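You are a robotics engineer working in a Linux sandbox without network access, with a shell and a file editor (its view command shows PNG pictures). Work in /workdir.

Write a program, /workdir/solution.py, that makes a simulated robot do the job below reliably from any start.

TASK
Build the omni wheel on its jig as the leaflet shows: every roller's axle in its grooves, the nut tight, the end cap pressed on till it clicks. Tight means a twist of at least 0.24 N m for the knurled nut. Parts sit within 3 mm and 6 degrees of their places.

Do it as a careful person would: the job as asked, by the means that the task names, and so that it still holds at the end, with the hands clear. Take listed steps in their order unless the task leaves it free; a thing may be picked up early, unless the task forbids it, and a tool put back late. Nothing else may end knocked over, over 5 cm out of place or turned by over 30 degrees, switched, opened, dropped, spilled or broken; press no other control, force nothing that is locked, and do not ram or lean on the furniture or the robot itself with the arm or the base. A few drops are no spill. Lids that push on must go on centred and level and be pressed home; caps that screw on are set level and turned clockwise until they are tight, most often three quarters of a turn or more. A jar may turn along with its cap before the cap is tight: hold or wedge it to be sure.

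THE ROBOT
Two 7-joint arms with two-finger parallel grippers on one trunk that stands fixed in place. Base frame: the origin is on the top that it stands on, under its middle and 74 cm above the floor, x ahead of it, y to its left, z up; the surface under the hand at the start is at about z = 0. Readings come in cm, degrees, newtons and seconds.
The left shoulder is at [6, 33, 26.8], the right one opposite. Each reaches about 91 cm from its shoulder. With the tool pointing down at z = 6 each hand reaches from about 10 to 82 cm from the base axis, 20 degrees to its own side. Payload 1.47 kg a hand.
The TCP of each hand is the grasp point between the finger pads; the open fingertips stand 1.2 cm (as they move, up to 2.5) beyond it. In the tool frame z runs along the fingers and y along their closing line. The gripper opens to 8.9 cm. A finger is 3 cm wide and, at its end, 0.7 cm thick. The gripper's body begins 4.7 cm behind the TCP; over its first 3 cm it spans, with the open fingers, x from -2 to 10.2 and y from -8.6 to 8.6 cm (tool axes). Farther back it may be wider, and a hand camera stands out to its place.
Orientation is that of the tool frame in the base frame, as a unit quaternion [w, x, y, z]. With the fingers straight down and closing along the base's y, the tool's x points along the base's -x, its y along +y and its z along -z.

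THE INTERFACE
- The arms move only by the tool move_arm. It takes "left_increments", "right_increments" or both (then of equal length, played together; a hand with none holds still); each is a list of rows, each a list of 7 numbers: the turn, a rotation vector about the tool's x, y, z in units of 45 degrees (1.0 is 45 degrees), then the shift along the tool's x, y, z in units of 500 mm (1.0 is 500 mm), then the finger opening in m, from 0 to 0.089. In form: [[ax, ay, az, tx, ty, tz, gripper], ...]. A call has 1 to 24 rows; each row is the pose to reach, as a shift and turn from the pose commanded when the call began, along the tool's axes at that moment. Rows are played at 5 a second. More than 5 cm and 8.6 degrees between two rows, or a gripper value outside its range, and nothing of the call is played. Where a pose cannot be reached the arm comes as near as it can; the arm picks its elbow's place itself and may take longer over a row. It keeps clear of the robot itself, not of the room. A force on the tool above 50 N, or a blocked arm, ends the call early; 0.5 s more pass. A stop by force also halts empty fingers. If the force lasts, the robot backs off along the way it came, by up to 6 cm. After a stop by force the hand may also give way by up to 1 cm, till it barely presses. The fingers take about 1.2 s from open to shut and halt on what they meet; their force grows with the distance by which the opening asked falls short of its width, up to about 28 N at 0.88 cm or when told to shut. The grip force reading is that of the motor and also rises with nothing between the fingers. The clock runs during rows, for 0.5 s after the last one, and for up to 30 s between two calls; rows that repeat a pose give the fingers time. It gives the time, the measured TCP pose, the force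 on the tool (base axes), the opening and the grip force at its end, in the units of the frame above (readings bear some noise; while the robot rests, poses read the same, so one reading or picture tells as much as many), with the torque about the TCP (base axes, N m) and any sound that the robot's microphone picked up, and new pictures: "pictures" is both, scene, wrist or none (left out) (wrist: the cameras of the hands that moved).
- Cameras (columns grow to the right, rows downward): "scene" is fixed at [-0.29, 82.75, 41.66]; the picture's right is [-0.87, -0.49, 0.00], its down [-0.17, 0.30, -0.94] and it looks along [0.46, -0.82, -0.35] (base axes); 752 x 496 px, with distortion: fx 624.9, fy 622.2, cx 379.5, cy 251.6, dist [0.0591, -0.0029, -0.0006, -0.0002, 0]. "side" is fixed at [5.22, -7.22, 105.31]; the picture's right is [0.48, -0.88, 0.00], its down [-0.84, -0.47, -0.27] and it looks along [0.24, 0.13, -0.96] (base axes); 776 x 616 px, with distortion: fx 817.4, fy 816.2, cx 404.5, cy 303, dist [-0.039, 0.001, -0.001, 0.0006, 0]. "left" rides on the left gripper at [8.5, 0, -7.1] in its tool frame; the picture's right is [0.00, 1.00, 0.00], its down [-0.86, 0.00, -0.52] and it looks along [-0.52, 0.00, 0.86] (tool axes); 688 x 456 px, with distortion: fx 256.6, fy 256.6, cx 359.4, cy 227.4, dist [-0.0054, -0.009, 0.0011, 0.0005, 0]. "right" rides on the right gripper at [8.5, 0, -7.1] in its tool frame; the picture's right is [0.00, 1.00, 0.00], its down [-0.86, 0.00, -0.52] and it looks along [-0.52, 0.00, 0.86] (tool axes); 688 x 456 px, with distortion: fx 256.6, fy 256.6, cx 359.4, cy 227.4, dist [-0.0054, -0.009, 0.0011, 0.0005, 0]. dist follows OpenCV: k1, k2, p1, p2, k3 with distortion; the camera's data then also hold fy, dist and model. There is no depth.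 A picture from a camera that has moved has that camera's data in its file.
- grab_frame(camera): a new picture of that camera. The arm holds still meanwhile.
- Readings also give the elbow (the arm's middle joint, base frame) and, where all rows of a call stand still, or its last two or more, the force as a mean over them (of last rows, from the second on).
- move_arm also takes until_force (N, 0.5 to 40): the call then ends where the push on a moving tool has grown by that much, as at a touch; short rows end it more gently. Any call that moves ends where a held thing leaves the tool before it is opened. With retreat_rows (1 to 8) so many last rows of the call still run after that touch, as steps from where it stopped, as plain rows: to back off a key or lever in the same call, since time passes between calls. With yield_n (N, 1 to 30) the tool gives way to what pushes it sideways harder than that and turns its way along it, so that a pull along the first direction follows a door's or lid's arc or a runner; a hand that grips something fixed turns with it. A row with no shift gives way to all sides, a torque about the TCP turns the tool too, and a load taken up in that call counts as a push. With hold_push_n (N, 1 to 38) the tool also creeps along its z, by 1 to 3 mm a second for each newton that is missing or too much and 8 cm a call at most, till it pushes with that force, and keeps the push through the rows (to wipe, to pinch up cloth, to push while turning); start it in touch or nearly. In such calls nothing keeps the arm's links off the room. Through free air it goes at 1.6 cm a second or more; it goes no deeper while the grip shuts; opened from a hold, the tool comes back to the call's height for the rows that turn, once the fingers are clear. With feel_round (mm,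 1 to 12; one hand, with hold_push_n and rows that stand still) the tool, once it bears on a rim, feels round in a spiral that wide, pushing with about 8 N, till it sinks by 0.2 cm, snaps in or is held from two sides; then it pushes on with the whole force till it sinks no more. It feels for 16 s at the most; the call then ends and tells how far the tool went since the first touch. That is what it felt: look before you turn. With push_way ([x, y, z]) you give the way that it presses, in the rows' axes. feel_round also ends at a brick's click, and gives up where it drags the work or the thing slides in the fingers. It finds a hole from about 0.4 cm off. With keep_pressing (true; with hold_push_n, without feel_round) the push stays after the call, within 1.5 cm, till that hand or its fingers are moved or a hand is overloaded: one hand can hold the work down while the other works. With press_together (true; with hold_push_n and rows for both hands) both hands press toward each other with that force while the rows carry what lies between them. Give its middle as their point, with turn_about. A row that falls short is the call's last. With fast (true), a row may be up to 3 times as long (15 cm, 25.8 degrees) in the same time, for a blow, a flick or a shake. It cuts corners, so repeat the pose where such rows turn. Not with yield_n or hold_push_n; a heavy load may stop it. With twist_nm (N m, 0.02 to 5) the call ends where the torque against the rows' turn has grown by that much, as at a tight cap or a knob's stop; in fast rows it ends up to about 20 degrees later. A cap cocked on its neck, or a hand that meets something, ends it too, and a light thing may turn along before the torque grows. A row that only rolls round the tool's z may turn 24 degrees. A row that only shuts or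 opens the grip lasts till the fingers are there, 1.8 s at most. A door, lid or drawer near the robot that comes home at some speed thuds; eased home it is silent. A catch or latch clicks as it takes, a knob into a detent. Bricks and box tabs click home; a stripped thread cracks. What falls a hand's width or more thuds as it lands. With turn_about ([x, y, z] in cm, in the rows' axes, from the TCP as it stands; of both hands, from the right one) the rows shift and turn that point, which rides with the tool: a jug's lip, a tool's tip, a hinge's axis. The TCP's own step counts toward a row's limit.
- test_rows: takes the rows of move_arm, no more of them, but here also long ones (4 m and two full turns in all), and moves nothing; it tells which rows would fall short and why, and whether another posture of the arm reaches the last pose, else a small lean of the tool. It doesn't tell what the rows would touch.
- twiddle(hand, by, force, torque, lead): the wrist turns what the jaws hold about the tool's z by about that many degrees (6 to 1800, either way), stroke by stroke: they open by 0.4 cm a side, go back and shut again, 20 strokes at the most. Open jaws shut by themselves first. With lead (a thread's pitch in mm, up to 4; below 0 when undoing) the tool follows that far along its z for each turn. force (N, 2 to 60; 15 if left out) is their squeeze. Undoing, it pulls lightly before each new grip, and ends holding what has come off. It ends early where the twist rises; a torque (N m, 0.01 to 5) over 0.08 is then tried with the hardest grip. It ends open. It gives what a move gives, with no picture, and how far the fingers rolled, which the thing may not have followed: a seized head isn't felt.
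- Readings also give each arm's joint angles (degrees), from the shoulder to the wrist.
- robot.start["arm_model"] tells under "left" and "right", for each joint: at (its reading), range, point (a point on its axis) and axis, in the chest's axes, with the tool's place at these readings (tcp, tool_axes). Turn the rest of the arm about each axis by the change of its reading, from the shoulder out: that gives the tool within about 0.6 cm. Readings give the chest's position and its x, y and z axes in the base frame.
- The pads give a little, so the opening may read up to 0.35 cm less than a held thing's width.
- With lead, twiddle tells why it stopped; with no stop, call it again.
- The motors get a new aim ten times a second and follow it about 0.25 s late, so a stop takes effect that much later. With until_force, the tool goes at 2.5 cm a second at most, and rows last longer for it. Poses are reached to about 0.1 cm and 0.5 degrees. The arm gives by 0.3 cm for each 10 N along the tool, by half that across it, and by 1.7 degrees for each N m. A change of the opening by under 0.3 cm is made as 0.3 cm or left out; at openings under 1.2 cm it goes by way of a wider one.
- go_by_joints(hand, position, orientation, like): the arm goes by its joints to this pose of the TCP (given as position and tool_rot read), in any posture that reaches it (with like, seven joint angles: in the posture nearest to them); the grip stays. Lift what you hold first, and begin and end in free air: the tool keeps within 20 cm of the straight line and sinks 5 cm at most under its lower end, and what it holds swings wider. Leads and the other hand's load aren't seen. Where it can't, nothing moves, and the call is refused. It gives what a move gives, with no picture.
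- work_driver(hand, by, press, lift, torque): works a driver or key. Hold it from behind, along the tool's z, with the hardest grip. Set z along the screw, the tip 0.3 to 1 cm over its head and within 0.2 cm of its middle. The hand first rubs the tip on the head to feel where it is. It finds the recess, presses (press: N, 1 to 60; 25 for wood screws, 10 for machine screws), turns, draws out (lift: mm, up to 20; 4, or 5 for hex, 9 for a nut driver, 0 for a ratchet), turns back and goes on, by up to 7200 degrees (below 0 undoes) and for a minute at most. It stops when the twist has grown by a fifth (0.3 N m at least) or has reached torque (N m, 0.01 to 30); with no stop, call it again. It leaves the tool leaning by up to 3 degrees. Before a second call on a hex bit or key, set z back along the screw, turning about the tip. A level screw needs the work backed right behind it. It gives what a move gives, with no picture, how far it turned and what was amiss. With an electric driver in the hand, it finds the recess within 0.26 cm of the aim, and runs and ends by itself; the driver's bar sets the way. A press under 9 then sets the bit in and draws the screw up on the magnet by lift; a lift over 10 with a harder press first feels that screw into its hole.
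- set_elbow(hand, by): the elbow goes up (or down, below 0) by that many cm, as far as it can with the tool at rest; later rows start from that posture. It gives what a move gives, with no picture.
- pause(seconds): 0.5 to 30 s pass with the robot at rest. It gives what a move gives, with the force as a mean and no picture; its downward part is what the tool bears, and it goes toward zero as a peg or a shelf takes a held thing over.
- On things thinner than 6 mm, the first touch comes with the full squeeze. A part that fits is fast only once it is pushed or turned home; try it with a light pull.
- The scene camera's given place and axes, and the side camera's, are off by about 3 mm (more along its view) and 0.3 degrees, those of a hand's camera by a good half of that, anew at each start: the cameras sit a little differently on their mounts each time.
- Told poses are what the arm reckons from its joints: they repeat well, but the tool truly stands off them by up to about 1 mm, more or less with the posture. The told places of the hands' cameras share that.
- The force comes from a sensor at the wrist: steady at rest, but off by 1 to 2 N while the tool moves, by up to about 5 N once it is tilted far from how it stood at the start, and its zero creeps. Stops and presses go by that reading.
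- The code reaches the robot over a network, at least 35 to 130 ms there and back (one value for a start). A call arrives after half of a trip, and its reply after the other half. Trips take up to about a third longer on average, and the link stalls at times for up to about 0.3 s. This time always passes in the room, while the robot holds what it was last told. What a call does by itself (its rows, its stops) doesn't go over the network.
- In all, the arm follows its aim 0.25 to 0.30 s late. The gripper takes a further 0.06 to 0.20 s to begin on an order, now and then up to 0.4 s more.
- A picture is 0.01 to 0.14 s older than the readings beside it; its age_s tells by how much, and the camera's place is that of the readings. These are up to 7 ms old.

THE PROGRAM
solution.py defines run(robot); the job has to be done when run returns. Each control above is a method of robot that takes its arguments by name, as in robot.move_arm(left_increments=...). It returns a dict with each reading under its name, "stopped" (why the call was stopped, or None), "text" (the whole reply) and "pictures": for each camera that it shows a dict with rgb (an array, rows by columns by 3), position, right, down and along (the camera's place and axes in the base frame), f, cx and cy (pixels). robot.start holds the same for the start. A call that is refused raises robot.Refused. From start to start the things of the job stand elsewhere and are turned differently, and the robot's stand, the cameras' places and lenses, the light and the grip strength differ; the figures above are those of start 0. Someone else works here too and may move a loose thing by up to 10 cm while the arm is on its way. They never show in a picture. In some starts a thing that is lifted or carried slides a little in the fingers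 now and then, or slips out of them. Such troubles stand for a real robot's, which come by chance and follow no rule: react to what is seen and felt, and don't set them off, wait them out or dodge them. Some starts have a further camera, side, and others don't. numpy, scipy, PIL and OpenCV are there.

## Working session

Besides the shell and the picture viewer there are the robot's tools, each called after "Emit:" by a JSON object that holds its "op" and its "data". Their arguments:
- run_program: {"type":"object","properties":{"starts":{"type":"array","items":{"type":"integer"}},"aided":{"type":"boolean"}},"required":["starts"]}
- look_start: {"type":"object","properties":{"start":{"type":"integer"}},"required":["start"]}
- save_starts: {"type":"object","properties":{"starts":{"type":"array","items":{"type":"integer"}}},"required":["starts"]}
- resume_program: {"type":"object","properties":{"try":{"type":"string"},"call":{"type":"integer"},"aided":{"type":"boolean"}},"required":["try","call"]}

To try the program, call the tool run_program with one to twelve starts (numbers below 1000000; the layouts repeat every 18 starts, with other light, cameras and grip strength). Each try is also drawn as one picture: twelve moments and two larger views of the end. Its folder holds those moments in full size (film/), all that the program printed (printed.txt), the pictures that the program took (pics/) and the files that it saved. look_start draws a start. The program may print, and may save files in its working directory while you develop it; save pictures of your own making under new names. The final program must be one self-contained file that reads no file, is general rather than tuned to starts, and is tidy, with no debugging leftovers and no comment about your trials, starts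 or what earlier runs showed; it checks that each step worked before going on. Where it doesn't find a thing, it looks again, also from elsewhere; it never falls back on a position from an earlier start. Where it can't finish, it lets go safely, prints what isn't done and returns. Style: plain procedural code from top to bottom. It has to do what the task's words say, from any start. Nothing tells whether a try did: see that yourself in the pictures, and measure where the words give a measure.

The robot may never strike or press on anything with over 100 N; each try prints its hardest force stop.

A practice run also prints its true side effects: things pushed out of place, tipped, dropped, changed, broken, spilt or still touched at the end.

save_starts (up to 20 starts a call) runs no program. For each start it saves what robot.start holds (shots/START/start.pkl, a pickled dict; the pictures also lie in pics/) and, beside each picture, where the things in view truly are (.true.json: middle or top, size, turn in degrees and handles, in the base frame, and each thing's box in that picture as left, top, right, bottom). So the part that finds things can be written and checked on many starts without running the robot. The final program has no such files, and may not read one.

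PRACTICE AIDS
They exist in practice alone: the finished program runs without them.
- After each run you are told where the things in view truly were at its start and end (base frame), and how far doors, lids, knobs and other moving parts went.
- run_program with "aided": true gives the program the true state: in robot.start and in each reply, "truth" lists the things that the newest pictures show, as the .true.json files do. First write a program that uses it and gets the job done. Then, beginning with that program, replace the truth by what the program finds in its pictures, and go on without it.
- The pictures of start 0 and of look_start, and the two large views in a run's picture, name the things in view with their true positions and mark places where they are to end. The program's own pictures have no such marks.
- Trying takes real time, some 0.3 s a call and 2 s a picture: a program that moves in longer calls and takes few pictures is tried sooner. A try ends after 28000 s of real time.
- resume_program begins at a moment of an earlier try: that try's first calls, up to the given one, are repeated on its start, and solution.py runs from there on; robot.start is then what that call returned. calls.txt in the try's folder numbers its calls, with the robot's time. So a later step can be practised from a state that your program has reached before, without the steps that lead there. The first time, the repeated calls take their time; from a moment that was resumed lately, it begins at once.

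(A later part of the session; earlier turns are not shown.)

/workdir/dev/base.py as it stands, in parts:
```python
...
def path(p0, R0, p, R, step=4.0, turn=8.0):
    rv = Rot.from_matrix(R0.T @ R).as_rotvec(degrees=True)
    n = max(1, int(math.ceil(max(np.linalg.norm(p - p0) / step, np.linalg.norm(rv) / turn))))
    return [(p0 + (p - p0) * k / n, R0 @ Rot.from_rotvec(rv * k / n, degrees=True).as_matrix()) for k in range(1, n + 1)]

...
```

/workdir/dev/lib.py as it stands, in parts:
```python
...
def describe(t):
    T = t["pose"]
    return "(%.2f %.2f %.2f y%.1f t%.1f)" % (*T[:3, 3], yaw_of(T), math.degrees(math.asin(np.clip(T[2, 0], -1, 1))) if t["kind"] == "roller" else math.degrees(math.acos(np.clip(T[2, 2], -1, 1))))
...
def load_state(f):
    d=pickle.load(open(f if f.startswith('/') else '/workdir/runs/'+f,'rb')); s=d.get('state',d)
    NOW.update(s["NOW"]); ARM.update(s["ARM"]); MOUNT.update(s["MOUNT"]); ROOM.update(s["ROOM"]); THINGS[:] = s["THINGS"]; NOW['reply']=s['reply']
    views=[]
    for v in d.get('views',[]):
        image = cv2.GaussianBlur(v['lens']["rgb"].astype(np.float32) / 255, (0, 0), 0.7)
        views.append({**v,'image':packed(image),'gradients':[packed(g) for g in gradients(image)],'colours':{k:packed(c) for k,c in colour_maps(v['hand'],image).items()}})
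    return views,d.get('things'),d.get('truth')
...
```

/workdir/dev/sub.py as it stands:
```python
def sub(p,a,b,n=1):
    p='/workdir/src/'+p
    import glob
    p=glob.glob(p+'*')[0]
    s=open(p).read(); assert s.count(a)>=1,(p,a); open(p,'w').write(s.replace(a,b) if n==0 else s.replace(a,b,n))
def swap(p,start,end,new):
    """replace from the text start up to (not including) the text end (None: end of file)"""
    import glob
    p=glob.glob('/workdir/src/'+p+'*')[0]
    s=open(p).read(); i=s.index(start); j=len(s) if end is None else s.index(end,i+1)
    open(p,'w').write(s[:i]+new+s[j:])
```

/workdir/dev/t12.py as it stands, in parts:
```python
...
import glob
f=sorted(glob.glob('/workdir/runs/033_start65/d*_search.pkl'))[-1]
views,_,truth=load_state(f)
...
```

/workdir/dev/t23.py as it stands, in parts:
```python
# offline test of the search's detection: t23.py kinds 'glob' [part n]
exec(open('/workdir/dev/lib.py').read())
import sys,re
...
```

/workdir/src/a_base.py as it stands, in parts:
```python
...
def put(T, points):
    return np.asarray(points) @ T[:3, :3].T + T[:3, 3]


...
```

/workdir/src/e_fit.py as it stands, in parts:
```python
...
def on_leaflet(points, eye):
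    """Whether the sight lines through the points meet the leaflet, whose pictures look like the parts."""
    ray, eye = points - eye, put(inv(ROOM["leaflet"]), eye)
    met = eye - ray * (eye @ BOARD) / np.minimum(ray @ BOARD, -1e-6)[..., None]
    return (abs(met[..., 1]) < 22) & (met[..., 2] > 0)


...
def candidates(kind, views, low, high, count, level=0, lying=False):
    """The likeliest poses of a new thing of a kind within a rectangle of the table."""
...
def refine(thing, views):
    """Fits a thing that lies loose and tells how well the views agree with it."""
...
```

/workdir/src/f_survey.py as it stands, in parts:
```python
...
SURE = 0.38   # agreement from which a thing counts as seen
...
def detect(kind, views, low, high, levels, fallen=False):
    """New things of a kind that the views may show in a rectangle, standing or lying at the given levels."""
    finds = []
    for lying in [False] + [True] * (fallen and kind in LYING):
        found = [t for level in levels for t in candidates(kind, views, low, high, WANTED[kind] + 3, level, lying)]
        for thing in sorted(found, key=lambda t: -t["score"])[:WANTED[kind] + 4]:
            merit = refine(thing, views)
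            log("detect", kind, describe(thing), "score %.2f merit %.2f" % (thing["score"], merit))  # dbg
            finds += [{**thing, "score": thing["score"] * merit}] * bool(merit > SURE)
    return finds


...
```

Emit:
{"op": "run_program", "data": {"starts": [0,1,2,3,4,5,6,7], "aided": true}}

```text
start 0: the program ran to its end; ended at 1216 s after 353 calls; force stops 0; side effects: none; picture: runs/041_start0/film.png
truly, at the start (base frame, cm): drive hub middle [40.3, 11.0, 4.5], turned -108.0 degrees; inner spider middle [15.8, -6.8, 0.8], turned -14.0 degrees; middle spider middle [40.5, -10.9, 1.5], turned -90.0 degrees; outer spider middle [32.1, -28.8, 0.5], turned -17.0 degrees; clamp washer middle [43.6, 19.7, 1.2], turned -107.0 degrees; roller middle [24.8, 35.6, 2.0], turned -95.0 degrees; roller middle [22.8, 18.2, 1.5], turned 19.0 degrees; roller middle [5.7, 13.7, 1.4], turned 14.0 degrees; roller middle [45.3, 1.1, 1.4], turned 1.0 degrees; roller middle [31.8, 12.9, 1.4], turned 98.0 degrees; roller middle [35.5, 27.9, 2.0], turned -93.0 degrees; roller middle [35.2, 23.3, 2.0], turned -93.0 degrees; roller middle [20.7, 3.6, 1.4], turned 70.0 degrees; knurled nut middle [49.8, 32.0, 0.7], turned -73.0 degrees; end cap middle [31.4, -6.0, 0.8], turned -104.0 degrees; washer rest middle [43.6, 19.7, 0.9], turned -107.0 degrees
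truly, at the end (base frame, cm): drive hub middle [46.0, 7.4, 5.0], turned 178.0 degrees; inner spider middle [15.8, -6.8, 0.8], turned -14.0 degrees; middle spider middle [40.5, -10.9, 1.5], turned -90.0 degrees; outer spider middle [32.1, -28.8, 0.5], turned -17.0 degrees; clamp washer middle [43.6, 19.7, 1.2], turned -107.0 degrees; roller middle [24.8, 35.6, 2.0], turned -95.0 degrees; roller middle [22.8, 18.2, 1.5], turned 19.0 degrees; roller middle [5.7, 13.7, 1.4], turned 14.0 degrees; roller middle [45.3, 1.3, 1.4], turned 1.0 degrees; roller middle [29.7, -15.0, 1.4], turned 89.0 degrees; roller middle [35.5, 27.9, 2.0], turned -93.0 degrees; roller middle [35.2, 23.3, 2.0], turned -93.0 degrees; roller middle [26.0, -9.0, 1.4], turned 90.0 degrees; knurled nut middle [49.8, 32.0, 0.7], turned -73.0 degrees; end cap middle [31.4, -6.0, 0.8], turned -104.0 degrees; roller holder middle [35.3, 25.6, 1.1], turned -93.0 degrees
The hub has slipped out of the fingers; looking for it.
Stopped: no fetch
Not built in: hub, inner spider, roller, roller, roller, roller, middle spider, roller, roller, roller, roller, outer spider, washer, nut, cap

start 1: the program ran to its end; ended at 2846 s after 788 calls; force stops 0; side effects: none; picture: runs/041_start1/film.png
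truly, at the start (base frame, cm): drive hub middle [44.0, 10.7, 4.5], turned -87.0 degrees; inner spider middle [22.5, -14.8, 0.8], turned 34.0 degrees; middle spider middle [40.9, -14.2, 1.5], turned -91.0 degrees; outer spider middle [20.8, -31.8, 0.5], turned -178.0 degrees; clamp washer middle [45.1, 18.3, 1.2], turned -82.0 degrees; roller middle [25.3, 29.6, 2.0], turned -90.0 degrees; roller middle [25.3, 25.0, 2.0], turned -90.0 degrees; roller middle [16.4, 0.9, 1.4], turned -71.0 degrees; roller middle [25.1, 12.3, 1.5], turned 38.0 degrees; roller middle [34.7, 29.7, 2.0], turned -89.0 degrees; roller middle [36.0, 8.1, 1.4], turned 147.0 degrees; roller middle [8.8, 8.6, 1.4], turned 12.0 degrees; roller middle [24.7, 3.3, 2.2], turned 96.0 degrees; knurled nut middle [42.7, 30.3, 0.7], turned -119.0 degrees; end cap middle [39.5, -2.3, 0.8], turned 50.0 degrees; leaflet middle [58.4, 0.5, 13.3], turned -90.0 degrees
truly, at the end (base frame, cm): drive hub middle [46.2, -6.4, 4.5], turned 15.0 degrees; inner spider middle [22.5, -14.8, 0.8], turned 34.0 degrees; middle spider middle [14.0, 18.0, 1.5], turned -180.0 degrees; outer spider middle [20.8, -31.8, 0.5], turned -178.0 degrees; clamp washer middle [45.1, 18.3, 1.2], turned -82.0 degrees; roller middle [25.2, 29.6, 2.0], turned -90.0 degrees; roller middle [25.3, 25.1, 2.0], turned -90.0 degrees; roller middle [16.4, 0.9, 1.4], turned -71.0 degrees; roller middle [15.9, -5.8, 1.4], turned 91.0 degrees; roller middle [34.7, 29.7, 2.0], turned -89.0 degrees; roller middle [42.1, 9.9, 1.4], turned 90.0 degrees; roller middle [8.8, 8.6, 1.4], turned 12.0 degrees; roller middle [42.8, 2.9, 1.4], turned 87.0 degrees; knurled nut middle [42.7, 30.3, 0.7], turned -119.0 degrees; end cap middle [39.5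, -2.3, 0.8], turned 50.0 degrees; roller holder middle [34.8, 22.8, 1.1], turned -89.0 degrees
The hub has slipped out of the fingers; looking for it.
The hub has slipped out of the fingers; looking for it.
The hub has slipped out of the fingers; looking for it.
Stopped: no fetch
Not built in: hub, inner spider, roller, roller, roller, roller, middle spider, roller, roller, roller, roller, outer spider, washer, nut, cap

start 2: the program ran to its end; ended at 925 s after 281 calls; force stops 0; side effects: none; picture: runs/041_start2/film.png
truly, at the start (base frame, cm): drive hub middle [12.4, 20.0, 4.5], turned -24.0 degrees; inner spider middle [16.0, -11.0, 0.8], turned -34.0 degrees; middle spider middle [40.5, -9.5, 1.5], turned -90.0 degrees; outer spider middle [24.8, -33.1, 0.5], turned -27.0 degrees; clamp washer middle [42.6, 22.9, 1.2], turned -81.0 degrees; roller middle [33.7, 2.5, 2.2], turned 106.0 degrees; roller middle [42.8, 10.9, 1.4], turned -169.0 degrees; roller middle [15.7, 12.5, 1.4], turned 72.0 degrees; roller middle [22.0, 21.7, 2.0], turned -87.0 degrees; roller middle [38.1, 14.1, 1.4], turned 58.0 degrees; roller middle [34.8, 30.3, 2.0], turned -98.0 degrees; roller middle [25.4, 9.8, 2.2], turned 147.0 degrees; roller middle [33.6, 21.2, 2.0], turned -98.0 degrees; knurled nut middle [43.0, 35.2, 0.7], turned -97.0 degrees; end cap middle [39.7, 2.6, 0.8], turned -81.0 degrees; leaflet middle [58.4, 5.5, 13.3], turned -90.0 degrees
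truly, at the end (base frame, cm): drive hub middle [46.6, 0.9, 4.5], turned 8.0 degrees; inner spider middle [16.0, -11.0, 0.8], turned -34.0 degrees; middle spider middle [40.5, -9.5, 1.5], turned -90.0 degrees; outer spider middle [24.8, -33.1, 0.5], turned -27.0 degrees; clamp washer middle [42.6, 22.9, 1.2], turned -81.0 degrees; roller middle [29.0, -9.0, 1.4], turned 90.0 degrees; roller middle [42.8, 10.9, 1.4], turned -169.0 degrees; roller middle [15.7, 12.5, 1.4], turned 72.0 degrees; roller middle [22.0, 21.7, 2.0], turned -87.0 degrees; roller middle [38.1, 14.1, 1.4], turned 58.0 degrees; roller middle [34.8, 30.3, 2.0], turned -98.0 degrees; roller middle [30.1, -15.7, 1.4], turned 92.0 degrees; roller middle [33.6, 21.2, 2.0], turned -98.0 degrees; knurled nut middle [43.0, 35.2, 0.7], turned -97.0 degrees; end cap middle [39.7, 2.6, 0.8], turned -81.0 degrees; roller holder middle [34.5, 28.0, 1.1], turned -98.0 degrees
The hub has slipped out of the fingers; looking for it.
Stopped: no fetch
Not built in: hub, inner spider, roller, roller, roller, roller, middle spider, roller, roller, roller, roller, outer spider, washer, nut, cap

start 3: the program ran to its end; ended at 1612 s after 447 calls; force stops 0; side effects: none; picture: runs/041_start3/film.png
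truly, at the start (base frame, cm): drive hub middle [42.2, 12.0, 4.5], turned 8.0 degrees; inner spider middle [19.2, -14.8, 0.8], turned -87.0 degrees; middle spider middle [38.1, -7.5, 1.5], turned -75.0 degrees; outer spider middle [37.4, -28.8, 0.5], turned -21.0 degrees; clamp washer middle [44.6, 19.2, 1.2], turned -93.0 degrees; roller middle [24.5, 32.9, 2.0], turned -90.0 degrees; roller middle [15.3, 13.9, 1.4], turned -3.0 degrees; roller middle [24.5, 23.7, 2.0], turned -90.0 degrees; roller middle [21.2, -5.4, 1.4], turned 57.0 degrees; roller middle [34.3, 12.1, 1.8], turned 177.0 degrees; roller middle [35.6, 31.2, 2.0], turned -95.0 degrees; roller middle [14.9, -3.9, 1.4], turned 62.0 degrees; roller middle [24.6, 13.5, 1.4], turned -78.0 degrees; knurled nut middle [44.4, 25.5, 0.7], turned -89.0 degrees; end cap middle [9.1, 15.2, 0.8], turned 89.0 degrees; leaflet middle [58.4, 5.5, 13.3], turned -90.0 degrees
truly, at the end (base frame, cm): drive hub middle [46.4, 13.8, 4.9], turned 171.0 degrees; inner spider middle [19.2, -14.8, 0.8], turned -87.0 degrees; middle spider middle [38.0, -9.0, 1.5], turned 0.0 degrees; outer spider middle [37.4, -28.8, 0.5], turned -21.0 degrees; clamp washer middle [44.6, 19.2, 1.2], turned -93.0 degrees; roller middle [24.5, 32.9, 2.0], turned -90.0 degrees; roller middle [15.3, 13.9, 1.4], turned -3.0 degrees; roller middle [24.5, 23.7, 2.0], turned -90.0 degrees; roller middle [21.2, -5.4, 1.4], turned 57.0 degrees; roller middle [43.0, 3.0, 1.4], turned 90.0 degrees; roller middle [35.6, 31.2, 2.0], turned -95.0 degrees; roller middle [14.9, -3.9, 1.4], turned 62.0 degrees; roller middle [30.0, -15.7, 1.4], turned -89.0 degrees; knurled nut middle [44.4, 25.5, 0.7], turned -89.0 degrees; end cap middle [9.1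, 15.2, 0.8], turned 89.0 degrees; roller holder middle [35.4, 28.9, 1.1], turned -95.0 degrees
The hub has slipped out of the fingers; looking for it.
Stopped: no fetch
Not built in: hub, inner spider, roller, roller, roller, roller, middle spider, roller, roller, roller, roller, outer spider, washer, nut, cap

start 4: the program ran to its end; ended at 1569 s after 446 calls; force stops 0; side effects: none; picture: runs/041_start4/film.png
truly, at the start (base frame, cm): drive hub middle [42.4, 18.7, 4.5], turned -87.0 degrees; inner spider middle [26.3, -11.7, 0.8], turned -93.0 degrees; middle spider middle [40.5, -9.5, 1.5], turned -90.0 degrees; outer spider middle [18.9, -31.0, 0.5], turned 81.0 degrees; clamp washer middle [41.7, 26.3, 1.2], turned -85.0 degrees; roller middle [37.1, 9.5, 1.4], turned -125.0 degrees; roller middle [9.0, 16.2, 1.4], turned -54.0 degrees; roller middle [16.5, 1.4, 1.4], turned -77.0 degrees; roller middle [33.6, -5.2, 1.4], turned 99.0 degrees; roller middle [34.1, 31.9, 2.0], turned -88.0 degrees; roller middle [34.3, 27.4, 2.0], turned -88.0 degrees; roller middle [34.4, 22.8, 2.0], turned -88.0 degrees; roller middle [27.9, 10.4, 2.2], turned 67.0 degrees; knurled nut middle [41.2, 38.0, 0.7], turned -88.0 degrees; end cap middle [16.9, 6.5, 0.8], turned 51.0 degrees; leaflet middle [58.1, 5.0, 13.3], turned -90.0 degrees
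truly, at the end (base frame, cm): drive hub middle [45.9, 12.7, 4.5], turned -94.0 degrees; inner spider middle [26.3, -11.7, 0.8], turned -93.0 degrees; middle spider middle [40.5, -9.5, 1.5], turned -90.0 degrees; outer spider middle [18.9, -31.0, 0.5], turned 81.0 degrees; clamp washer middle [41.7, 26.3, 1.2], turned -85.0 degrees; roller middle [16.2, -5.5, 1.4], turned -95.0 degrees; roller middle [9.0, 16.2, 1.4], turned -54.0 degrees; roller middle [16.5, 1.4, 1.4], turned -77.0 degrees; roller middle [42.9, 9.3, 1.4], turned 84.0 degrees; roller middle [34.1, 31.9, 2.0], turned -88.0 degrees; roller middle [34.3, 27.4, 2.0], turned -88.0 degrees; roller middle [34.4, 22.8, 2.0], turned -88.0 degrees; roller middle [42.8, 2.0, 1.4], turned 90.0 degrees; knurled nut middle [41.2, 38.0, 0.7], turned -88.0 degrees; end cap middle [16.9, 6.5, 0.8], turned 51.0 degrees; roller holder middle [34.3, 25.1, 1.1], turned -88.0 degrees
The roller has slipped out of the fingers; looking for it.
The hub has slipped out of the fingers; looking for it.
Stopped: no fetch
Not built in: hub, inner spider, roller, roller, roller, roller, middle spider, roller, roller, roller, roller, outer spider, washer, nut, cap

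start 5: the program ran to its end; ended at 963 s after 301 calls; force stops 0; side effects: none; picture: runs/041_start5/film.png
truly, at the start (base frame, cm): drive hub middle [16.4, 4.0, 4.5], turned -76.0 degrees; inner spider middle [20.1, -14.0, 0.8], turned 168.0 degrees; middle spider middle [39.1, -13.6, 1.5], turned -93.0 degrees; outer spider middle [34.1, -35.3, 0.5], turned -95.0 degrees; clamp washer middle [43.7, 21.6, 1.2], turned -121.0 degrees; roller middle [26.2, 35.9, 2.0], turned -100.0 degrees; roller middle [25.4, 31.4, 2.0], turned -100.0 degrees; roller middle [39.5, 10.7, 1.4], turned 15.0 degrees; roller middle [16.3, 12.1, 1.4], turned -127.0 degrees; roller middle [34.5, 32.9, 2.0], turned -90.0 degrees; roller middle [12.0, 22.8, 1.4], turned 169.0 degrees; roller middle [29.3, -2.4, 1.4], turned 150.0 degrees; roller middle [40.8, -0.7, 1.4], turned 95.0 degrees; knurled nut middle [48.2, 33.1, 0.7], turned -54.0 degrees; end cap middle [19.8, -1.7, 0.8], turned -17.0 degrees; leaflet middle [58.4, 5.5, 13.3], turned -90.0 degrees
truly, at the end (base frame, cm): drive hub middle [46.1, -8.0, 4.5], turned 2.0 degrees; inner spider middle [20.1, -14.0, 0.8], turned 168.0 degrees; middle spider middle [39.1, -13.6, 1.5], turned -93.0 degrees; outer spider middle [34.1, -35.3, 0.5], turned -95.0 degrees; clamp washer middle [43.7, 21.6, 1.2], turned -121.0 degrees; roller middle [26.2, 35.9, 2.0], turned -100.0 degrees; roller middle [25.4, 31.4, 2.0], turned -100.0 degrees; roller middle [42.9, 9.0, 1.4], turned 90.0 degrees; roller middle [16.3, 12.1, 1.4], turned -127.0 degrees; roller middle [34.5, 32.9, 2.0], turned -90.0 degrees; roller middle [12.0, 22.8, 1.4], turned 169.0 degrees; roller middle [32.1, -22.3, 1.4], turned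 90.0 degrees; roller middle [40.8, -0.7, 1.4], turned 95.0 degrees; knurled nut middle [48.2, 33.1, 0.7], turned -54.0 degrees; end cap middle [17.0, -3.0, 0.8], turned -62.0 degrees; roller holder middle [34.5, 26.0, 1.1], turned -90.0 degrees
The hub has slipped out of the fingers; looking for it.
Stopped: no fetch
Not built in: hub, inner spider, roller, roller, roller, roller, middle spider, roller, roller, roller, roller, outer spider, washer, nut, cap

start 6: the program ran to its end; ended at 1139 s after 370 calls; force stops 0; side effects: none; picture: runs/041_start6/film.png
truly, at the start (base frame, cm): drive hub middle [41.3, -7.1, 4.5], turned 114.0 degrees; inner spider middle [10.4, -18.4, 0.8], turned -94.0 degrees; middle spider middle [36.2, -20.0, 1.5], turned -110.0 degrees; outer spider middle [32.7, -45.6, 0.5], turned -10.0 degrees; clamp washer middle [44.8, 13.5, 1.2], turned -78.0 degrees; roller middle [12.0, -4.5, 1.4], turned 140.0 degrees; roller middle [24.5, 18.3, 2.0], turned -90.0 degrees; roller middle [36.8, 1.4, 1.4], turned -15.0 degrees; roller middle [25.5, -9.0, 2.2], turned 95.0 degrees; roller middle [33.2, 23.7, 2.0], turned -87.0 degrees; roller middle [14.4, 17.8, 1.4], turned -78.0 degrees; roller middle [33.6, 14.5, 2.0], turned -87.0 degrees; roller middle [14.5, 3.0, 1.4], turned -66.0 degrees; knurled nut middle [42.4, -0.3, 0.7], turned -176.0 degrees; end cap middle [30.7, 2.8, 0.8], turned -69.0 degrees; roller holder middle [33.5, 16.8, 1.1], turned -87.0 degrees
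truly, at the end (base frame, cm): drive hub middle [46.3, -9.7, 5.1], turned 17.0 degrees; inner spider middle [10.4, -18.4, 0.8], turned -94.0 degrees; middle spider middle [36.2, -20.0, 1.5], turned -110.0 degrees; outer spider middle [32.7, -45.6, 0.5], turned -10.0 degrees; clamp washer middle [44.8, 13.5, 1.2], turned -78.0 degrees; roller middle [12.0, -4.5, 1.4], turned 140.0 degrees; roller middle [24.5, 18.3, 2.0], turned -90.0 degrees; roller middle [42.9, -7.4, 1.4], turned -90.0 degrees; roller middle [42.0, 7.0, 1.4], turned 90.0 degrees; roller middle [33.2, 23.7, 2.0], turned -87.0 degrees; roller middle [14.4, 17.8, 1.4], turned -78.0 degrees; roller middle [33.6, 14.5, 2.0], turned -87.0 degrees; roller middle [14.5, 3.0, 1.4], turned -66.0 degrees; knurled nut middle [42.4, -0.3, 0.7], turned -176.0 degrees; end cap middle [44.1, -13.4, 0.8], turned -67.0 degrees; roller holder middle [33.5, 16.8, 1.1], turned -87.0 degrees
The hub has slipped out of the fingers; looking for it.
Stopped: no fetch
Not built in: hub, inner spider, roller, roller, roller, roller, middle spider, roller, roller, roller, roller, outer spider, washer, nut, cap

start 7: the program ran to its end; ended at 2174 s after 595 calls; force stops 0; side effects: none; picture: runs/041_start7/film.png
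truly, at the start (base frame, cm): drive hub middle [39.7, 2.9, 4.5], turned 81.0 degrees; inner spider middle [18.3, -5.5, 0.8], turned -17.0 degrees; middle spider middle [40.0, -11.9, 1.5], turned -88.0 degrees; outer spider middle [47.0, -28.8, 0.5], turned -63.0 degrees; clamp washer middle [42.8, 26.4, 1.2], turned -101.0 degrees; roller middle [6.8, 15.8, 1.4], turned 111.0 degrees; roller middle [24.9, 29.8, 2.0], turned -91.0 degrees; roller middle [24.8, 25.2, 2.0], turned -91.0 degrees; roller middle [25.1, 12.8, 1.4], turned -91.0 degrees; roller middle [41.1, 13.1, 1.4], turned 82.0 degrees; roller middle [32.5, 12.8, 1.4], turned -101.0 degrees; roller middle [22.3, 10.6, 1.7], turned -93.0 degrees; roller middle [15.0, 6.0, 1.4], turned -158.0 degrees; knurled nut middle [42.2, 34.9, 0.7], turned -63.0 degrees; end cap middle [44.7, -2.6, 0.8], turned -95.0 degrees; washer rest middle [42.8, 26.4, 0.9], turned -101.0 degrees
truly, at the end (base frame, cm): drive hub middle [46.2, 15.6, 4.5], turned 97.0 degrees; inner spider middle [18.3, -5.5, 0.8], turned -17.0 degrees; middle spider middle [40.0, -11.9, 1.5], turned -88.0 degrees; outer spider middle [47.0, -28.8, 0.5], turned -63.0 degrees; clamp washer middle [42.8, 26.4, 1.2], turned -101.0 degrees; roller middle [6.8, 15.8, 1.4], turned 111.0 degrees; roller middle [24.9, 29.8, 2.0], turned -91.0 degrees; roller middle [24.8, 25.2, 2.0], turned -91.0 degrees; roller middle [44.1, 7.9, 1.4], turned -94.0 degrees; roller middle [41.1, 13.1, 1.4], turned 82.0 degrees; roller middle [28.9, -8.7, 1.4], turned -90.0 degrees; roller middle [28.9, -16.0, 1.4], turned -91.0 degrees; roller middle [15.0, 6.0, 1.4], turned -158.0 degrees; knurled nut middle [42.2, 34.9, 0.7], turned -63.0 degrees; end cap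 middle [44.7, -2.6, 0.8], turned -95.0 degrees; roller holder middle [34.5, 26.0, 1.1], turned -90.0 degrees
The hub has slipped out of the fingers; looking for it.
Stopped: no fetch
Not built in: hub, inner spider, roller, roller, roller, roller, middle spider, roller, roller, roller, roller, outer spider, washer, nut, cap
```

```bash
cd /workdir; grep -n "FORCED" runs/041_start2/log.txt; W=170 python3 dev/ev.py 041_start2 85 281 | grep -v "detect\|spot\|turn in" | head -90
```

```text
104:[103 t226 r431] NOTE FORCED DROP [46.48  5.6   8.  ] [48.4  5.6  0. ]
== 041_start2
87 plan hub (12.32 19.93 0.00 y62.5 t0.0) cost 57 right (([-0. , 0. , 5.3]), ([90., 0., 0.]), 3.77, '')
88 go over: making room right 21 0
92 pick (12.32 19.93 0.00 y62.5 t0.0) -> (12.35 20.10 0.00 y63.8 t0.0) merit 0.63 | true-est [0.05 -0.1 -0.03] dyaw 2.2 tilt 0
95 gripped F [0.0, -0.6, 0.3] M [0.06, 0.0, 0.0] w 2.21 26.1 [-0.01 0. 0.03 -0.22 0.05 0.21]
97 go over: making room right 18 0
100 aim right [-0.04 0.14 0.11 0.64 -0.63 0.14]
103 NOTE FORCED DROP [46.48 5.6 8.] [48.4 5.6 0.]
103 LOST hub (46.48 3.60 19.97 y6.1 t144.9)
114 aim left [-0.02 -0.18 0. 0.22 -0.23 -0.05]
168 accept hub (24.83 -0.05 2.26 y-110.1 t101.8) 0.34
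168 NOTE truth [([46.6, 0.9, 4.5], 0)]
168 plan hub (24.83 -0.05 2.26 y-110.1 t101.8) cost 400 None None
168 drag hub (24.83 -0.05 2.26 y-110.1 t101.8) [4. 0. 0.] gap 0.04
168 plan hub (24.83 -0.05 2.26 y-110.1 t101.8) cost 400 None None
168 drag hub (24.83 -0.05 2.26 y-110.1 t101.8) [4. 0. 0.] gap 0.04
168 plan hub (24.83 -0.05 2.26 y-110.1 t101.8) cost 400 None None
168 drag hub (24.83 -0.05 2.26 y-110.1 t101.8) [4. 0. 0.] gap 0.04
168 plan hub (24.83 -0.05 2.26 y-110.1 t101.8) cost 400 None None
168 drag hub (24.83 -0.05 2.26 y-110.1 t101.8) [4. 0. 0.] gap 0.04
172 aim left [0.04 -0.14 -0.03 -0.11 -0.12 0.03]
224 accept hub (24.81 -0.46 2.25 y-111.8 t101.7) 0.35
224 plan hub (24.81 -0.46 2.25 y-111.8 t101.7) cost 400 None None
224 drag hub (24.81 -0.46 2.25 y-111.8 t101.7) [4. 0. 0.] gap 0.05
224 plan hub (24.81 -0.46 2.25 y-111.8 t101.7) cost 400 None None
224 drag hub (24.81 -0.46 2.25 y-111.8 t101.7) [4. 0. 0.] gap 0.05
224 plan hub (24.81 -0.46 2.25 y-111.8 t101.7) cost 400 None None
224 drag hub (24.81 -0.46 2.25 y-111.8 t101.7) [4. 0. 0.] gap 0.05
224 plan hub (24.81 -0.46 2.25 y-111.8 t101.7) cost 400 None None
224 drag hub (24.81 -0.46 2.25 y-111.8 t101.7) [4. 0. 0.] gap 0.05
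228 aim left [0.04 -0.15 -0.01 0. 0.02 0.]
280 accept hub (33.00 -0.45 2.24 y179.4 t100.3) 0.34
280 plan hub (33.00 -0.45 2.24 y179.4 t100.3) cost 400 None None
280 drag hub (33.00 -0.45 2.24 y179.4 t100.3) [4. 0. 0.] gap 0.05
280 plan hub (33.00 -0.45 2.24 y179.4 t100.3) cost 400 None None
280 drag hub (33.00 -0.45 2.24 y179.4 t100.3) [4. 0. 0.] gap 0.05
   repeats: {}
```

```bash
cd /workdir; for s in 0 1 2 3 4 5 6 7; do echo == $s; grep -E "FORCED|accept hub|NOTE truth|drag|touched|LOST|pick|gripped|set down" runs/041_start$s/log.txt | awk 'f||/FORCED/{f=1;print}' | cut -c1-150 | uniq -f 3 | head -$([ $s = 1 ] && echo 60 || echo 9); tail -1 runs/041_start$s/log.txt | cut -c1-40; done
```

```text
== 0
[105 t232 r429] NOTE FORCED DROP [46.42  7.4   8.  ] [48.6  6.4  0. ]
[105 t232 r429] LOST hub (46.65 10.38 20.05 y-168.5 t144.9)
[170 t469 r1916] accept hub (32.98 10.62 2.24 y48.0 t102.2) 0.36
[170 t469 r1916] NOTE truth [([46.0, 7.4, 5.0], 16)]
[170 t469 r1917] drag hub (32.98 10.62 2.24 y48.0 t102.2) [4. 0. 0.] gap 0.05
[226 t683 r3267] accept hub (37.11 63.19 2.41 y18.0 t82.7) 0.36
[233 t720 r3292] pick (37.11 63.19 2.41 y18.0 t82.7) -> (37.34 63.36 2.40 y150.7 t82.7) merit 0.08 | true-est [  8.95 -60.44   2.03] dyaw 27.3 tilt 16
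[233 t720 r3292] LOST hub (37.34 63.36 2.40 y150.7 t82.7)
[296 t965 r4755] accept hub (33.38 10.39 2.24 y94.5 t101.7) 0.36
[352 t1184 r5880] drag hub (33.38 10.70 
== 1
[147 t402 r1122] NOTE FORCED DROP [46.06 11.4   8.  ] [49.   0.4  0. ]
[147 t402 r1122] LOST hub (46.89 9.43 20.04 y-178.8 t145.0)
[197 t582 r2228] accept hub (45.14 6.31 -0.00 y-31.7 t0.0) 0.69
[197 t582 r2228] NOTE truth [([45.2, 6.2, 4.5], 0)]
[204 t621 r2249] pick (45.14 6.31 -0.00 y-31.7 t0.0) -> (45.11 6.25 0.00 y-32.7 t0.0) merit 0.74 | true-est [ 0.09 -0.05 -0.03] dyaw 0.7 tilt 0
[207 t628 r2252] gripped F [0.0, -0.2, 0.1] M [0.02, -0.04, 0.01] w 2.20 24.6 [ 0.02  0.01 -0.02  0.05 -0.1   0.11]
[209 t630 r2254] LOST hub (45.24 6.25 20.04 y-122.8 t179.9)
[259 t813 r3399] accept hub (45.25 6.30 -0.00 y-32.9 t0.0) 0.69
[265 t852 r3425] pick (45.25 6.30 -0.00 y-32.9 t0.0) -> (45.24 6.27 0.00 y-31.5 t0.0) merit 0.64 | true-est [-0.04  0.03 -0.03] dyaw -1.5 tilt 0
[268 t858 r3429] gripped F [0.2, 1.0, 0.4] M [-0.11, 0.02, -0.01] w 2.20 25.6 [ 0.03 -0.05  0.02 -0.   -0.    0.04]
[275 t875 r3447] NOTE FORCED DROP [46.57  7.4   8.  ] [49.   0.4  0. ]
[275 t875 r3447] LOST hub (46.01 -3.62 19.99 y11.7 t144.8)
[340 t1112 r4918] accept hub (33.50 -4.94 2.25 y-175.1 t100.1) 0.40
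[340 t1112 r4918] NOTE truth [([46.2, -6.4, 4.5], 0)]
[347 t1158 r4939] pick (35.96 8.13 1.34 y56.4 t-2.8) -> (35.95 8.16 1.31 y56.7 t-0.3) merit 0.74 | true-est [ 0.05 -0.06  0.09] dyaw 0.3 tilt 0
[350 t1164 r4941] gripped F [0.4, -0.1, 0.6] M [0.01, 0.09, 0.01] w 2.77 28.4 [ 0.01  0.07 -0.01 -0.32  0.18  0.19]
[357 t1182 r4953]   set down [ 0.02 -0.03 -0.08  0.12 -0.05  0.3 ] F [0.5, -0.4, 0.7] M [0.04, 0.07, 0.01] w 2.77
[360 t1186 r4956] drag hub (33.50 -4.94 2.25 y-175.1 t100.1) [4. 0. 0.] gap 0.05
[417 t1370 r6163] accept hub (36.63 70.42 2.25 y-76.9 t101.5) 0.39
[424 t1414 r6192] pick (36.63 70.42 2.25 y-76.9 t101.5) -> (36.25 70.10 2.25 y-43.2 t101.2) merit 0.02 | true-est [  9.56 -80.93   3.13] dyaw -31.8 ti
[424 t1414 r6192] LOST hub (36.25 70.10 2.25 y-43.2 t101.2)
[487 t1650 r7001] accept hub (40.30 -19.02 3.24 y-110.4 t101.7) 0.41
[490 t1685 r7016] pick (40.89 -14.18 0.00 y-1.5 t0.0) -> (40.88 -14.14 0.00 y-1.5 t0.0) merit 0.84 | true-est [ 0.02 -0.06  0.04] dyaw 0.5 tilt 0
[493 t1691 r7019] gripped F [0.7, 2.1, 1.1] M [-0.23, 0.1, -0.03] w 4.79 28.1 [-0.01  0.02  0.02 -0.11 -0.04 -0.08]
[500 t1709 r7034]   set down [-0.05  0.04  0.04  0.17  0.1   0.04] F [0.5, 1.9, 0.7] M [-0.32, 0.04, 0.0] w 4.79
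[511 t1724 r7046] pick (40.30 -19.02 3.24 y-110.4 t101.7) -> (39.90 -18.86 3.25 y-165.6 t101.1) merit 0.00 | true-est [6.23 8.02 2.13] dyaw 0.6 tilt 0
[511 t1724 r7046] LOST hub (39.90 -18.86 3.25 y-165.6 t101.1)
[577 t1967 r7630] accept hub (36.65 69.54 2.25 y-110.2 t101.6) 0.41
[584 t2014 r7660] pick (36.65 69.54 2.25 y-110.2 t101.6) -> (36.73 69.65 2.25 y-94.5 t101.4) merit 0.00 | true-est [  9.1  -80.47   3.14] dyaw 19.5 ti
[584 t2014 r7660] LOST hub (36.73 69.65 2.25 y-94.5 t101.4)
[647 t2241 r8194] accept hub (36.67 69.70 2.25 y-94.4 t101.6) 0.40
[654 t2286 r8217] pick (36.67 69.70 2.25 y-94.4 t101.6) -> (36.93 69.30 2.25 y-103.6 t101.6) merit 0.01 | true-est [  9.   -80.13   3.16] dyaw 28.6 ti
[654 t2286 r8217] LOST hub (36.93 69.30 2.25 y-103.6 t101.6)
[717 t2526 r8721] accept hub (36.64 70.26 2.25 y-91.5 t101.7) 0.40
[724 t2572 r8741] pick (36.64 70.26 2.25 y-91.5 t101.7) -> (36.87 69.92 2.25 y-125.8 t101.8) merit 0.01 | true-est [  9.03 -80.74   3.18] dyaw -39.2 t
[724 t2572 r8741] LOST hub (36.87 69.92 2.25 y-125.8 t101.8)
[787 t2808 r9264] accept hub (32.97 -5.12 2.25 y-46.5 t102.0) 0.37
[787 t2808 r9264] accept hub (32.97 -5.1
== 2
[103 t226 r431] NOTE FORCED DROP [46.48  5.6   8.  ] [48.4  5.6  0. ]
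[103 t226 r431] LOST hub (46.48 3.60 19.97 y6.1 t144.9)
[168 t462 r1891] accept hub (24.83 -0.05 2.26 y-110.1 t101.8) 0.34
[168 t462 r1891] NOTE truth [([46.6, 0.9, 4.5], 0)]
[168 t462 r1892] drag hub (24.83 -0.05 2.26 y-110.1 t101.8) [4. 0. 0.] gap 0.04
[224 t678 r3164] accept hub (24.81 -0.46 2.25 y-111.8 t101.7) 0.35
[224 t678 r3164] drag hub (24.81 -0.46 2.25 y-111.8 t101.7) [4. 0. 0.] gap 0.05
[280 t894 r4457] accept hub (33.00 -0.45 2.24 y179.4 t100.3) 0.34
[280 t894 r4458] drag hub (33.00 -0.45 2.24 y179.4 t100.3) [4. 0. 0.] gap 0.05
[280 t894 r4459] drag hub (33.00 -0.45 2
== 3
[107 t241 r462] NOTE FORCED DROP [46.27 -3.6   8.  ] [48.6  5.4  0. ]
[107 t241 r462] LOST hub (45.78 10.43 20.01 y-5.8 t145.1)
[172 t487 r1961] accept hub (24.82 10.62 2.25 y110.1 t101.8) 0.37
[172 t487 r1961] NOTE truth [([46.4, 13.8, 4.9], 13)]
[172 t487 r1962] drag hub (24.82 10.62 2.25 y110.1 t101.8) [4. 0. 0.] gap 0.06
[228 t708 r3325] accept hub (24.15 -0.29 3.06 y-86.0 t102.1) 0.35
[234 t745 r3357] pick (24.15 -0.29 3.06 y-86.0 t102.1) -> (24.50 -0.28 3.07 y-116.1 t101.4) merit 0.27 | true-est [21.71  9.64  2.72] dyaw 17.1 tilt 1
[234 t745 r3357] LOST hub (24.50 -0.28 3.07 y-116.1 t101.4)
[300 t1020 r4834] accept hub (32.94 -0.45 2.25 y-45.7 t102.0) 0.41
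[446 t1581 r6873] accept hub (24.14 11.3
== 4
[128 t285 r473] NOTE FORCED DROP [46.09 13.    8.  ] [48.4  5.   0. ]
[128 t285 r473] LOST hub (46.39 17.00 20.03 y179.9 t145.2)
[191 t515 r1940] accept hub (32.97 -0.48 2.25 y-44.7 t101.9) 0.36
[191 t515 r1940] NOTE truth [([45.9, 12.7, 4.5], 0)]
[191 t515 r1941] drag hub (32.97 -0.48 2.25 y-44.7 t101.9) [4. 0. 0.] gap 0.04
[247 t735 r3297] accept hub (42.58 69.05 2.26 y-93.6 t101.6) 0.37
[254 t774 r3325] pick (42.58 69.05 2.26 y-93.6 t101.6) -> (42.17 68.98 2.27 y-91.5 t101.6) merit 0.01 | true-est [  3.49 -60.71   3.14] dyaw -2.5 tilt
[254 t774 r3325] LOST hub (42.17 68.98 2.27 y-91.5 t101.6)
[317 t1020 r4778] accept hub (40.42 -14.34 3.22 y-92.1 t102.0) 0.38
[445 t1538 r6795] drag hub (24.81 -0.52 
== 5
[105 t232 r452] NOTE FORCED DROP [45.84 13.6   8.  ] [48.6  5.6  0. ]
[105 t232 r452] LOST hub (46.18 -5.39 19.97 y-1.2 t144.7)
[170 t472 r1847] accept hub (24.21 -0.42 2.26 y-77.8 t102.1) 0.39
[170 t472 r1847] NOTE truth [([46.1, -8.0, 4.5], 0)]
[174 t508 r1866] pick (19.84 -1.77 0.00 y0.0 t0.0) -> (19.82 -1.77 0.00 y0.0 t0.0) merit 0.80 | true-est [-0.02  0.07 -0.  ] dyaw -17.0 tilt 0
[177 t513 r1869] gripped F [0.5, -0.6, 0.3] M [0.08, 0.08, -0.01] w 2.20 18.6 [0.1  0.02 0.04 0.11 0.   0.22]
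[184 t530 r1885]   set down [ 0.03 -0.07  0.01  0.02 -0.25  0.08] F [0.5, -0.4, 1.0] M [0.08, 0.09, -0.01] w 2.20
[187 t534 r1889] drag hub (24.21 -0.42 2.26 y-77.8 t102.1) [4. 0. 0.] gap 0.05
[244 t718 r3117] accept hub (33.40 10.67 2.25 y94.0 t101.6) 0.35
[300 t931 r4429] drag hub (33.37 10.33 2
== 6
[101 t227 r438] NOTE FORCED DROP [45.93  3.6   8.  ] [48.6 -4.4  0. ]
[101 t227 r438] LOST hub (45.83 -6.39 19.99 y11.5 t144.9)
[166 t434 r1935] accept hub (24.79 -9.55 2.24 y-109.9 t101.9) 0.39
[166 t434 r1935] NOTE truth [([46.4, -9.6, 5.1], 22)]
[166 t434 r1936] drag hub (24.79 -9.55 2.24 y-109.9 t101.9) [4. 0. 0.] gap 0.04
[222 t623 r3451] accept hub (48.28 61.07 2.25 y-54.0 t101.6) 0.37
[229 t664 r3483] pick (48.28 61.07 2.25 y-54.0 t101.6) -> (48.09 60.88 2.24 y-106.8 t101.5) merit 0.07 | true-est [ -1.79 -74.92   3.76] dyaw 31.8 til
[229 t664 r3483] LOST hub (48.09 60.88 2.24 y-106.8 t101.5)
[292 t879 r4961] accept hub (34.58 -24.51 3.23 y-85.2 t101.9) 0.38
[368 t1135 r6228] drag hub (33.30 -9.42 
== 7
[123 t277 r457] NOTE FORCED DROP [46.37 15.4   8.  ] [48.8  5.4  0. ]
[123 t277 r457] LOST hub (46.89 18.41 20.04 y-168.0 t145.3)
[186 t508 r1947] accept hub (37.19 63.24 2.16 y32.0 t75.7) 0.44
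[186 t508 r1947] NOTE truth [([46.2, 15.6, 4.5], 0)]
[193 t547 r1973] pick (37.19 63.24 2.16 y32.0 t75.7) -> (37.31 63.54 2.16 y46.0 t75.8) merit 0.03 | true-est [  9.29 -52.31   1.22] dyaw -39.0 tilt 0
[193 t547 r1973] LOST hub (37.31 63.54 2.16 y46.0 t75.8)
[256 t790 r3605] accept hub (37.29 63.65 2.00 y17.1 t82.6) 0.40
[263 t829 r3631] pick (37.29 63.65 2.00 y17.1 t82.6) -> (37.33 64.16 2.00 y17.8 t82.3) merit 0.07 | true-est [  8.89 -53.05   1.89] dyaw -10.8 tilt 0
[263 t829 r3631] LOST hub (37.33 64.16 2.00 y17.8 t82.3)
[594 t2143 r7922] drag hub (32.98 -0.46 
```

```bash
cd /workdir; cat > /tmp/ed.py <<'E'
exec(open('dev/sub.py').read())
sub('e_', '''    """Whether the sight lines through the points meet the leaflet, whose pictures look like the parts."""''', '''    """Whether the points are behind the leaflet, whose pictures look like the parts, or seen close against it."""''')
sub('e_', '(met[..., 2] > 0)', '(met[..., 2] > np.maximum(0, points[..., 2] - 2))')
sub('f_', '* bool(merit > SURE)', '* bool(merit > SURE + 0.11 * lying)')
E
python3 /tmp/ed.py; cat > /tmp/w5.py <<'E'
exec(open('/workdir/dev/lib.py').read())
import sys
for s in range(8)[int(sys.argv[1])::2]:
    d='/workdir/runs/041_start%d/'%s
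    n=[int(l[1:].split()[0]) for l in open(d+'log.txt') if 'FORCED' in l][0]
    tr=eval([l.split('truth')[1] for l in open(d+'log.txt') if 'NOTE truth' in l][0])[0]; c=np.array(tr[0])
    for f in [f for f in sorted(glob.glob(d+'d*_search.pkl')) if int(os.path.basename(f)[1:4])>n][:3]:
        views,_,truth=load_state(f); out=''
        for t in candidates('hub',views,c[:2]-5,c[:2]+5,2,0):
            m=refine(t,views); out+=' | %s score %.2f merit %.2f off %.1f'%(describe(t),t['score'],m,norm(put(t['pose'],[0,0,4.53])-c))
        print(f[18:-11],len(views),tr[1],out,flush=True)
E
time (python3 /tmp/w5.py 0 > /tmp/o0 & python3 /tmp/w5.py 1 > /tmp/o1; wait); sort /tmp/o0 /tmp/o1
```

```text
start0/d114 3 16  | (46.23 7.25 0.00 y-6.3 t0.0) score 0.67 merit 0.26 off 0.5 | (45.38 5.51 -0.00 y-36.6 t0.0) score 0.51 merit 0.16 off 2.0
start0/d128 6 16  | (46.21 7.26 0.00 y-5.8 t0.0) score 0.67 merit 0.28 off 0.5 | (45.52 5.40 -0.00 y2.8 t0.0) score 0.51 merit 0.19 off 2.1
start0/d142 6 16 
start1/d155 3 0  | (45.17 6.23 0.00 y-35.3 t0.0) score 0.87 merit 0.68 off 0.1 | (46.56 7.85 0.00 y-40.1 t0.0) score 0.47 merit 0.21 off 2.1
start1/d169 6 0  | (45.20 6.24 0.00 y-29.5 t0.0) score 0.85 merit 0.68 off 0.0 | (46.54 7.84 0.00 y-40.0 t0.0) score 0.48 merit 0.19 off 2.1
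start1/d183 6 0  | (42.33 3.76 0.00 y40.6 t0.0) score 0.38 merit 0.17 off 3.8 | (45.19 6.22 0.00 y-31.9 t0.0) score 0.30 merit 0.75 off 0.0
start2/d112 3 0  | (46.54 0.93 -0.00 y9.4 t0.0) score 0.91 merit 0.75 off 0.1 | (46.59 2.69 0.00 y-9.9 t0.0) score 0.40 merit 0.21 off 1.8
start2/d126 6 0  | (46.55 0.91 -0.00 y6.7 t0.0) score 0.86 merit 0.73 off 0.1 | (46.72 2.87 -0.00 y-3.8 t0.0) score 0.38 merit 0.17 off 2.0
start2/d140 6 0 
start3/d116 3 13  | (46.63 13.59 0.00 y-24.9 t0.0) score 0.53 merit 0.34 off 0.5 | (47.57 15.55 0.00 y-27.8 t0.0) score 0.45 merit 0.20 off 2.1
start3/d130 6 13  | (46.89 14.18 -0.00 y6.2 t0.0) score 0.56 merit 0.27 off 0.7 | (45.36 16.29 0.00 y36.8 t0.0) score 0.37 merit 0.20 off 2.7
start3/d144 6 13 
start4/d135 3 0  | (45.93 12.66 0.00 y-2.4 t0.0) score 0.87 merit 0.70 off 0.1 | (43.90 12.67 0.00 y14.6 t0.0) score 0.36 merit 0.20 off 2.0
start4/d149 6 0  | (45.92 12.66 0.00 y-2.4 t0.0) score 0.84 merit 0.64 off 0.1 | (45.72 10.89 -0.00 y-27.5 t0.0) score 0.37 merit 0.21 off 1.8
start4/d163 6 0  | (42.15 10.18 -0.00 y-16.7 t0.0) score 0.44 merit 0.17 off 4.5 | (42.11 8.28 0.00 y34.7 t0.0) score 0.30 merit 0.11 off 5.8
start5/d114 3 0  | (46.12 -8.01 -0.00 y0.4 t0.0) score 0.89 merit 0.73 off 0.0 | (41.07 -10.99 0.00 y-2.1 t0.0) score 0.50 merit 0.21 off 5.9
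start5/d128 6 0  | (46.13 -8.03 -0.00 y1.2 t0.0) score 0.88 merit 0.73 off 0.1 | (41.44 -11.15 -0.00 y23.3 t0.0) score 0.51 merit 0.13 off 5.6
start5/d142 6 0  | (42.07 -9.15 0.00 y22.1 t0.0) score 0.48 merit 0.21 off 4.2 | (41.27 -11.21 0.00 y30.0 t0.0) score 0.34 merit 0.20 off 5.8
start6/d110 3 22  | (47.04 -11.21 0.00 y33.6 t0.0) score 0.56 merit 0.17 off 1.8 | (45.25 -12.10 0.00 y23.9 t0.0) score 0.49 merit 0.16 off 2.8
start6/d124 6 22  | (46.87 -11.30 -0.00 y-6.7 t0.0) score 0.54 merit 0.17 off 1.9 | (46.49 -9.46 0.00 y15.3 t0.0) score 0.45 merit 0.24 off 0.6
start6/d138 6 22 
start7/d130 3 0  | (46.20 15.55 0.00 y6.8 t0.0) score 0.88 merit 0.71 off 0.1 | (46.24 13.42 0.00 y4.8 t0.0) score 0.44 merit 0.23 off 2.2
start7/d144 6 0  | (46.21 15.55 0.00 y7.6 t0.0) score 0.88 merit 0.72 off 0.1 | (46.60 13.43 0.00 y8.1 t0.0) score 0.41 merit 0.25 off 2.2
start7/d158 6 0  | (42.18 13.31 0.00 y-4.3 t0.0) score 0.50 merit 0.13 off 4.6
real	0m24.960s
user	0m47.875s
sys	0m0.706s
```

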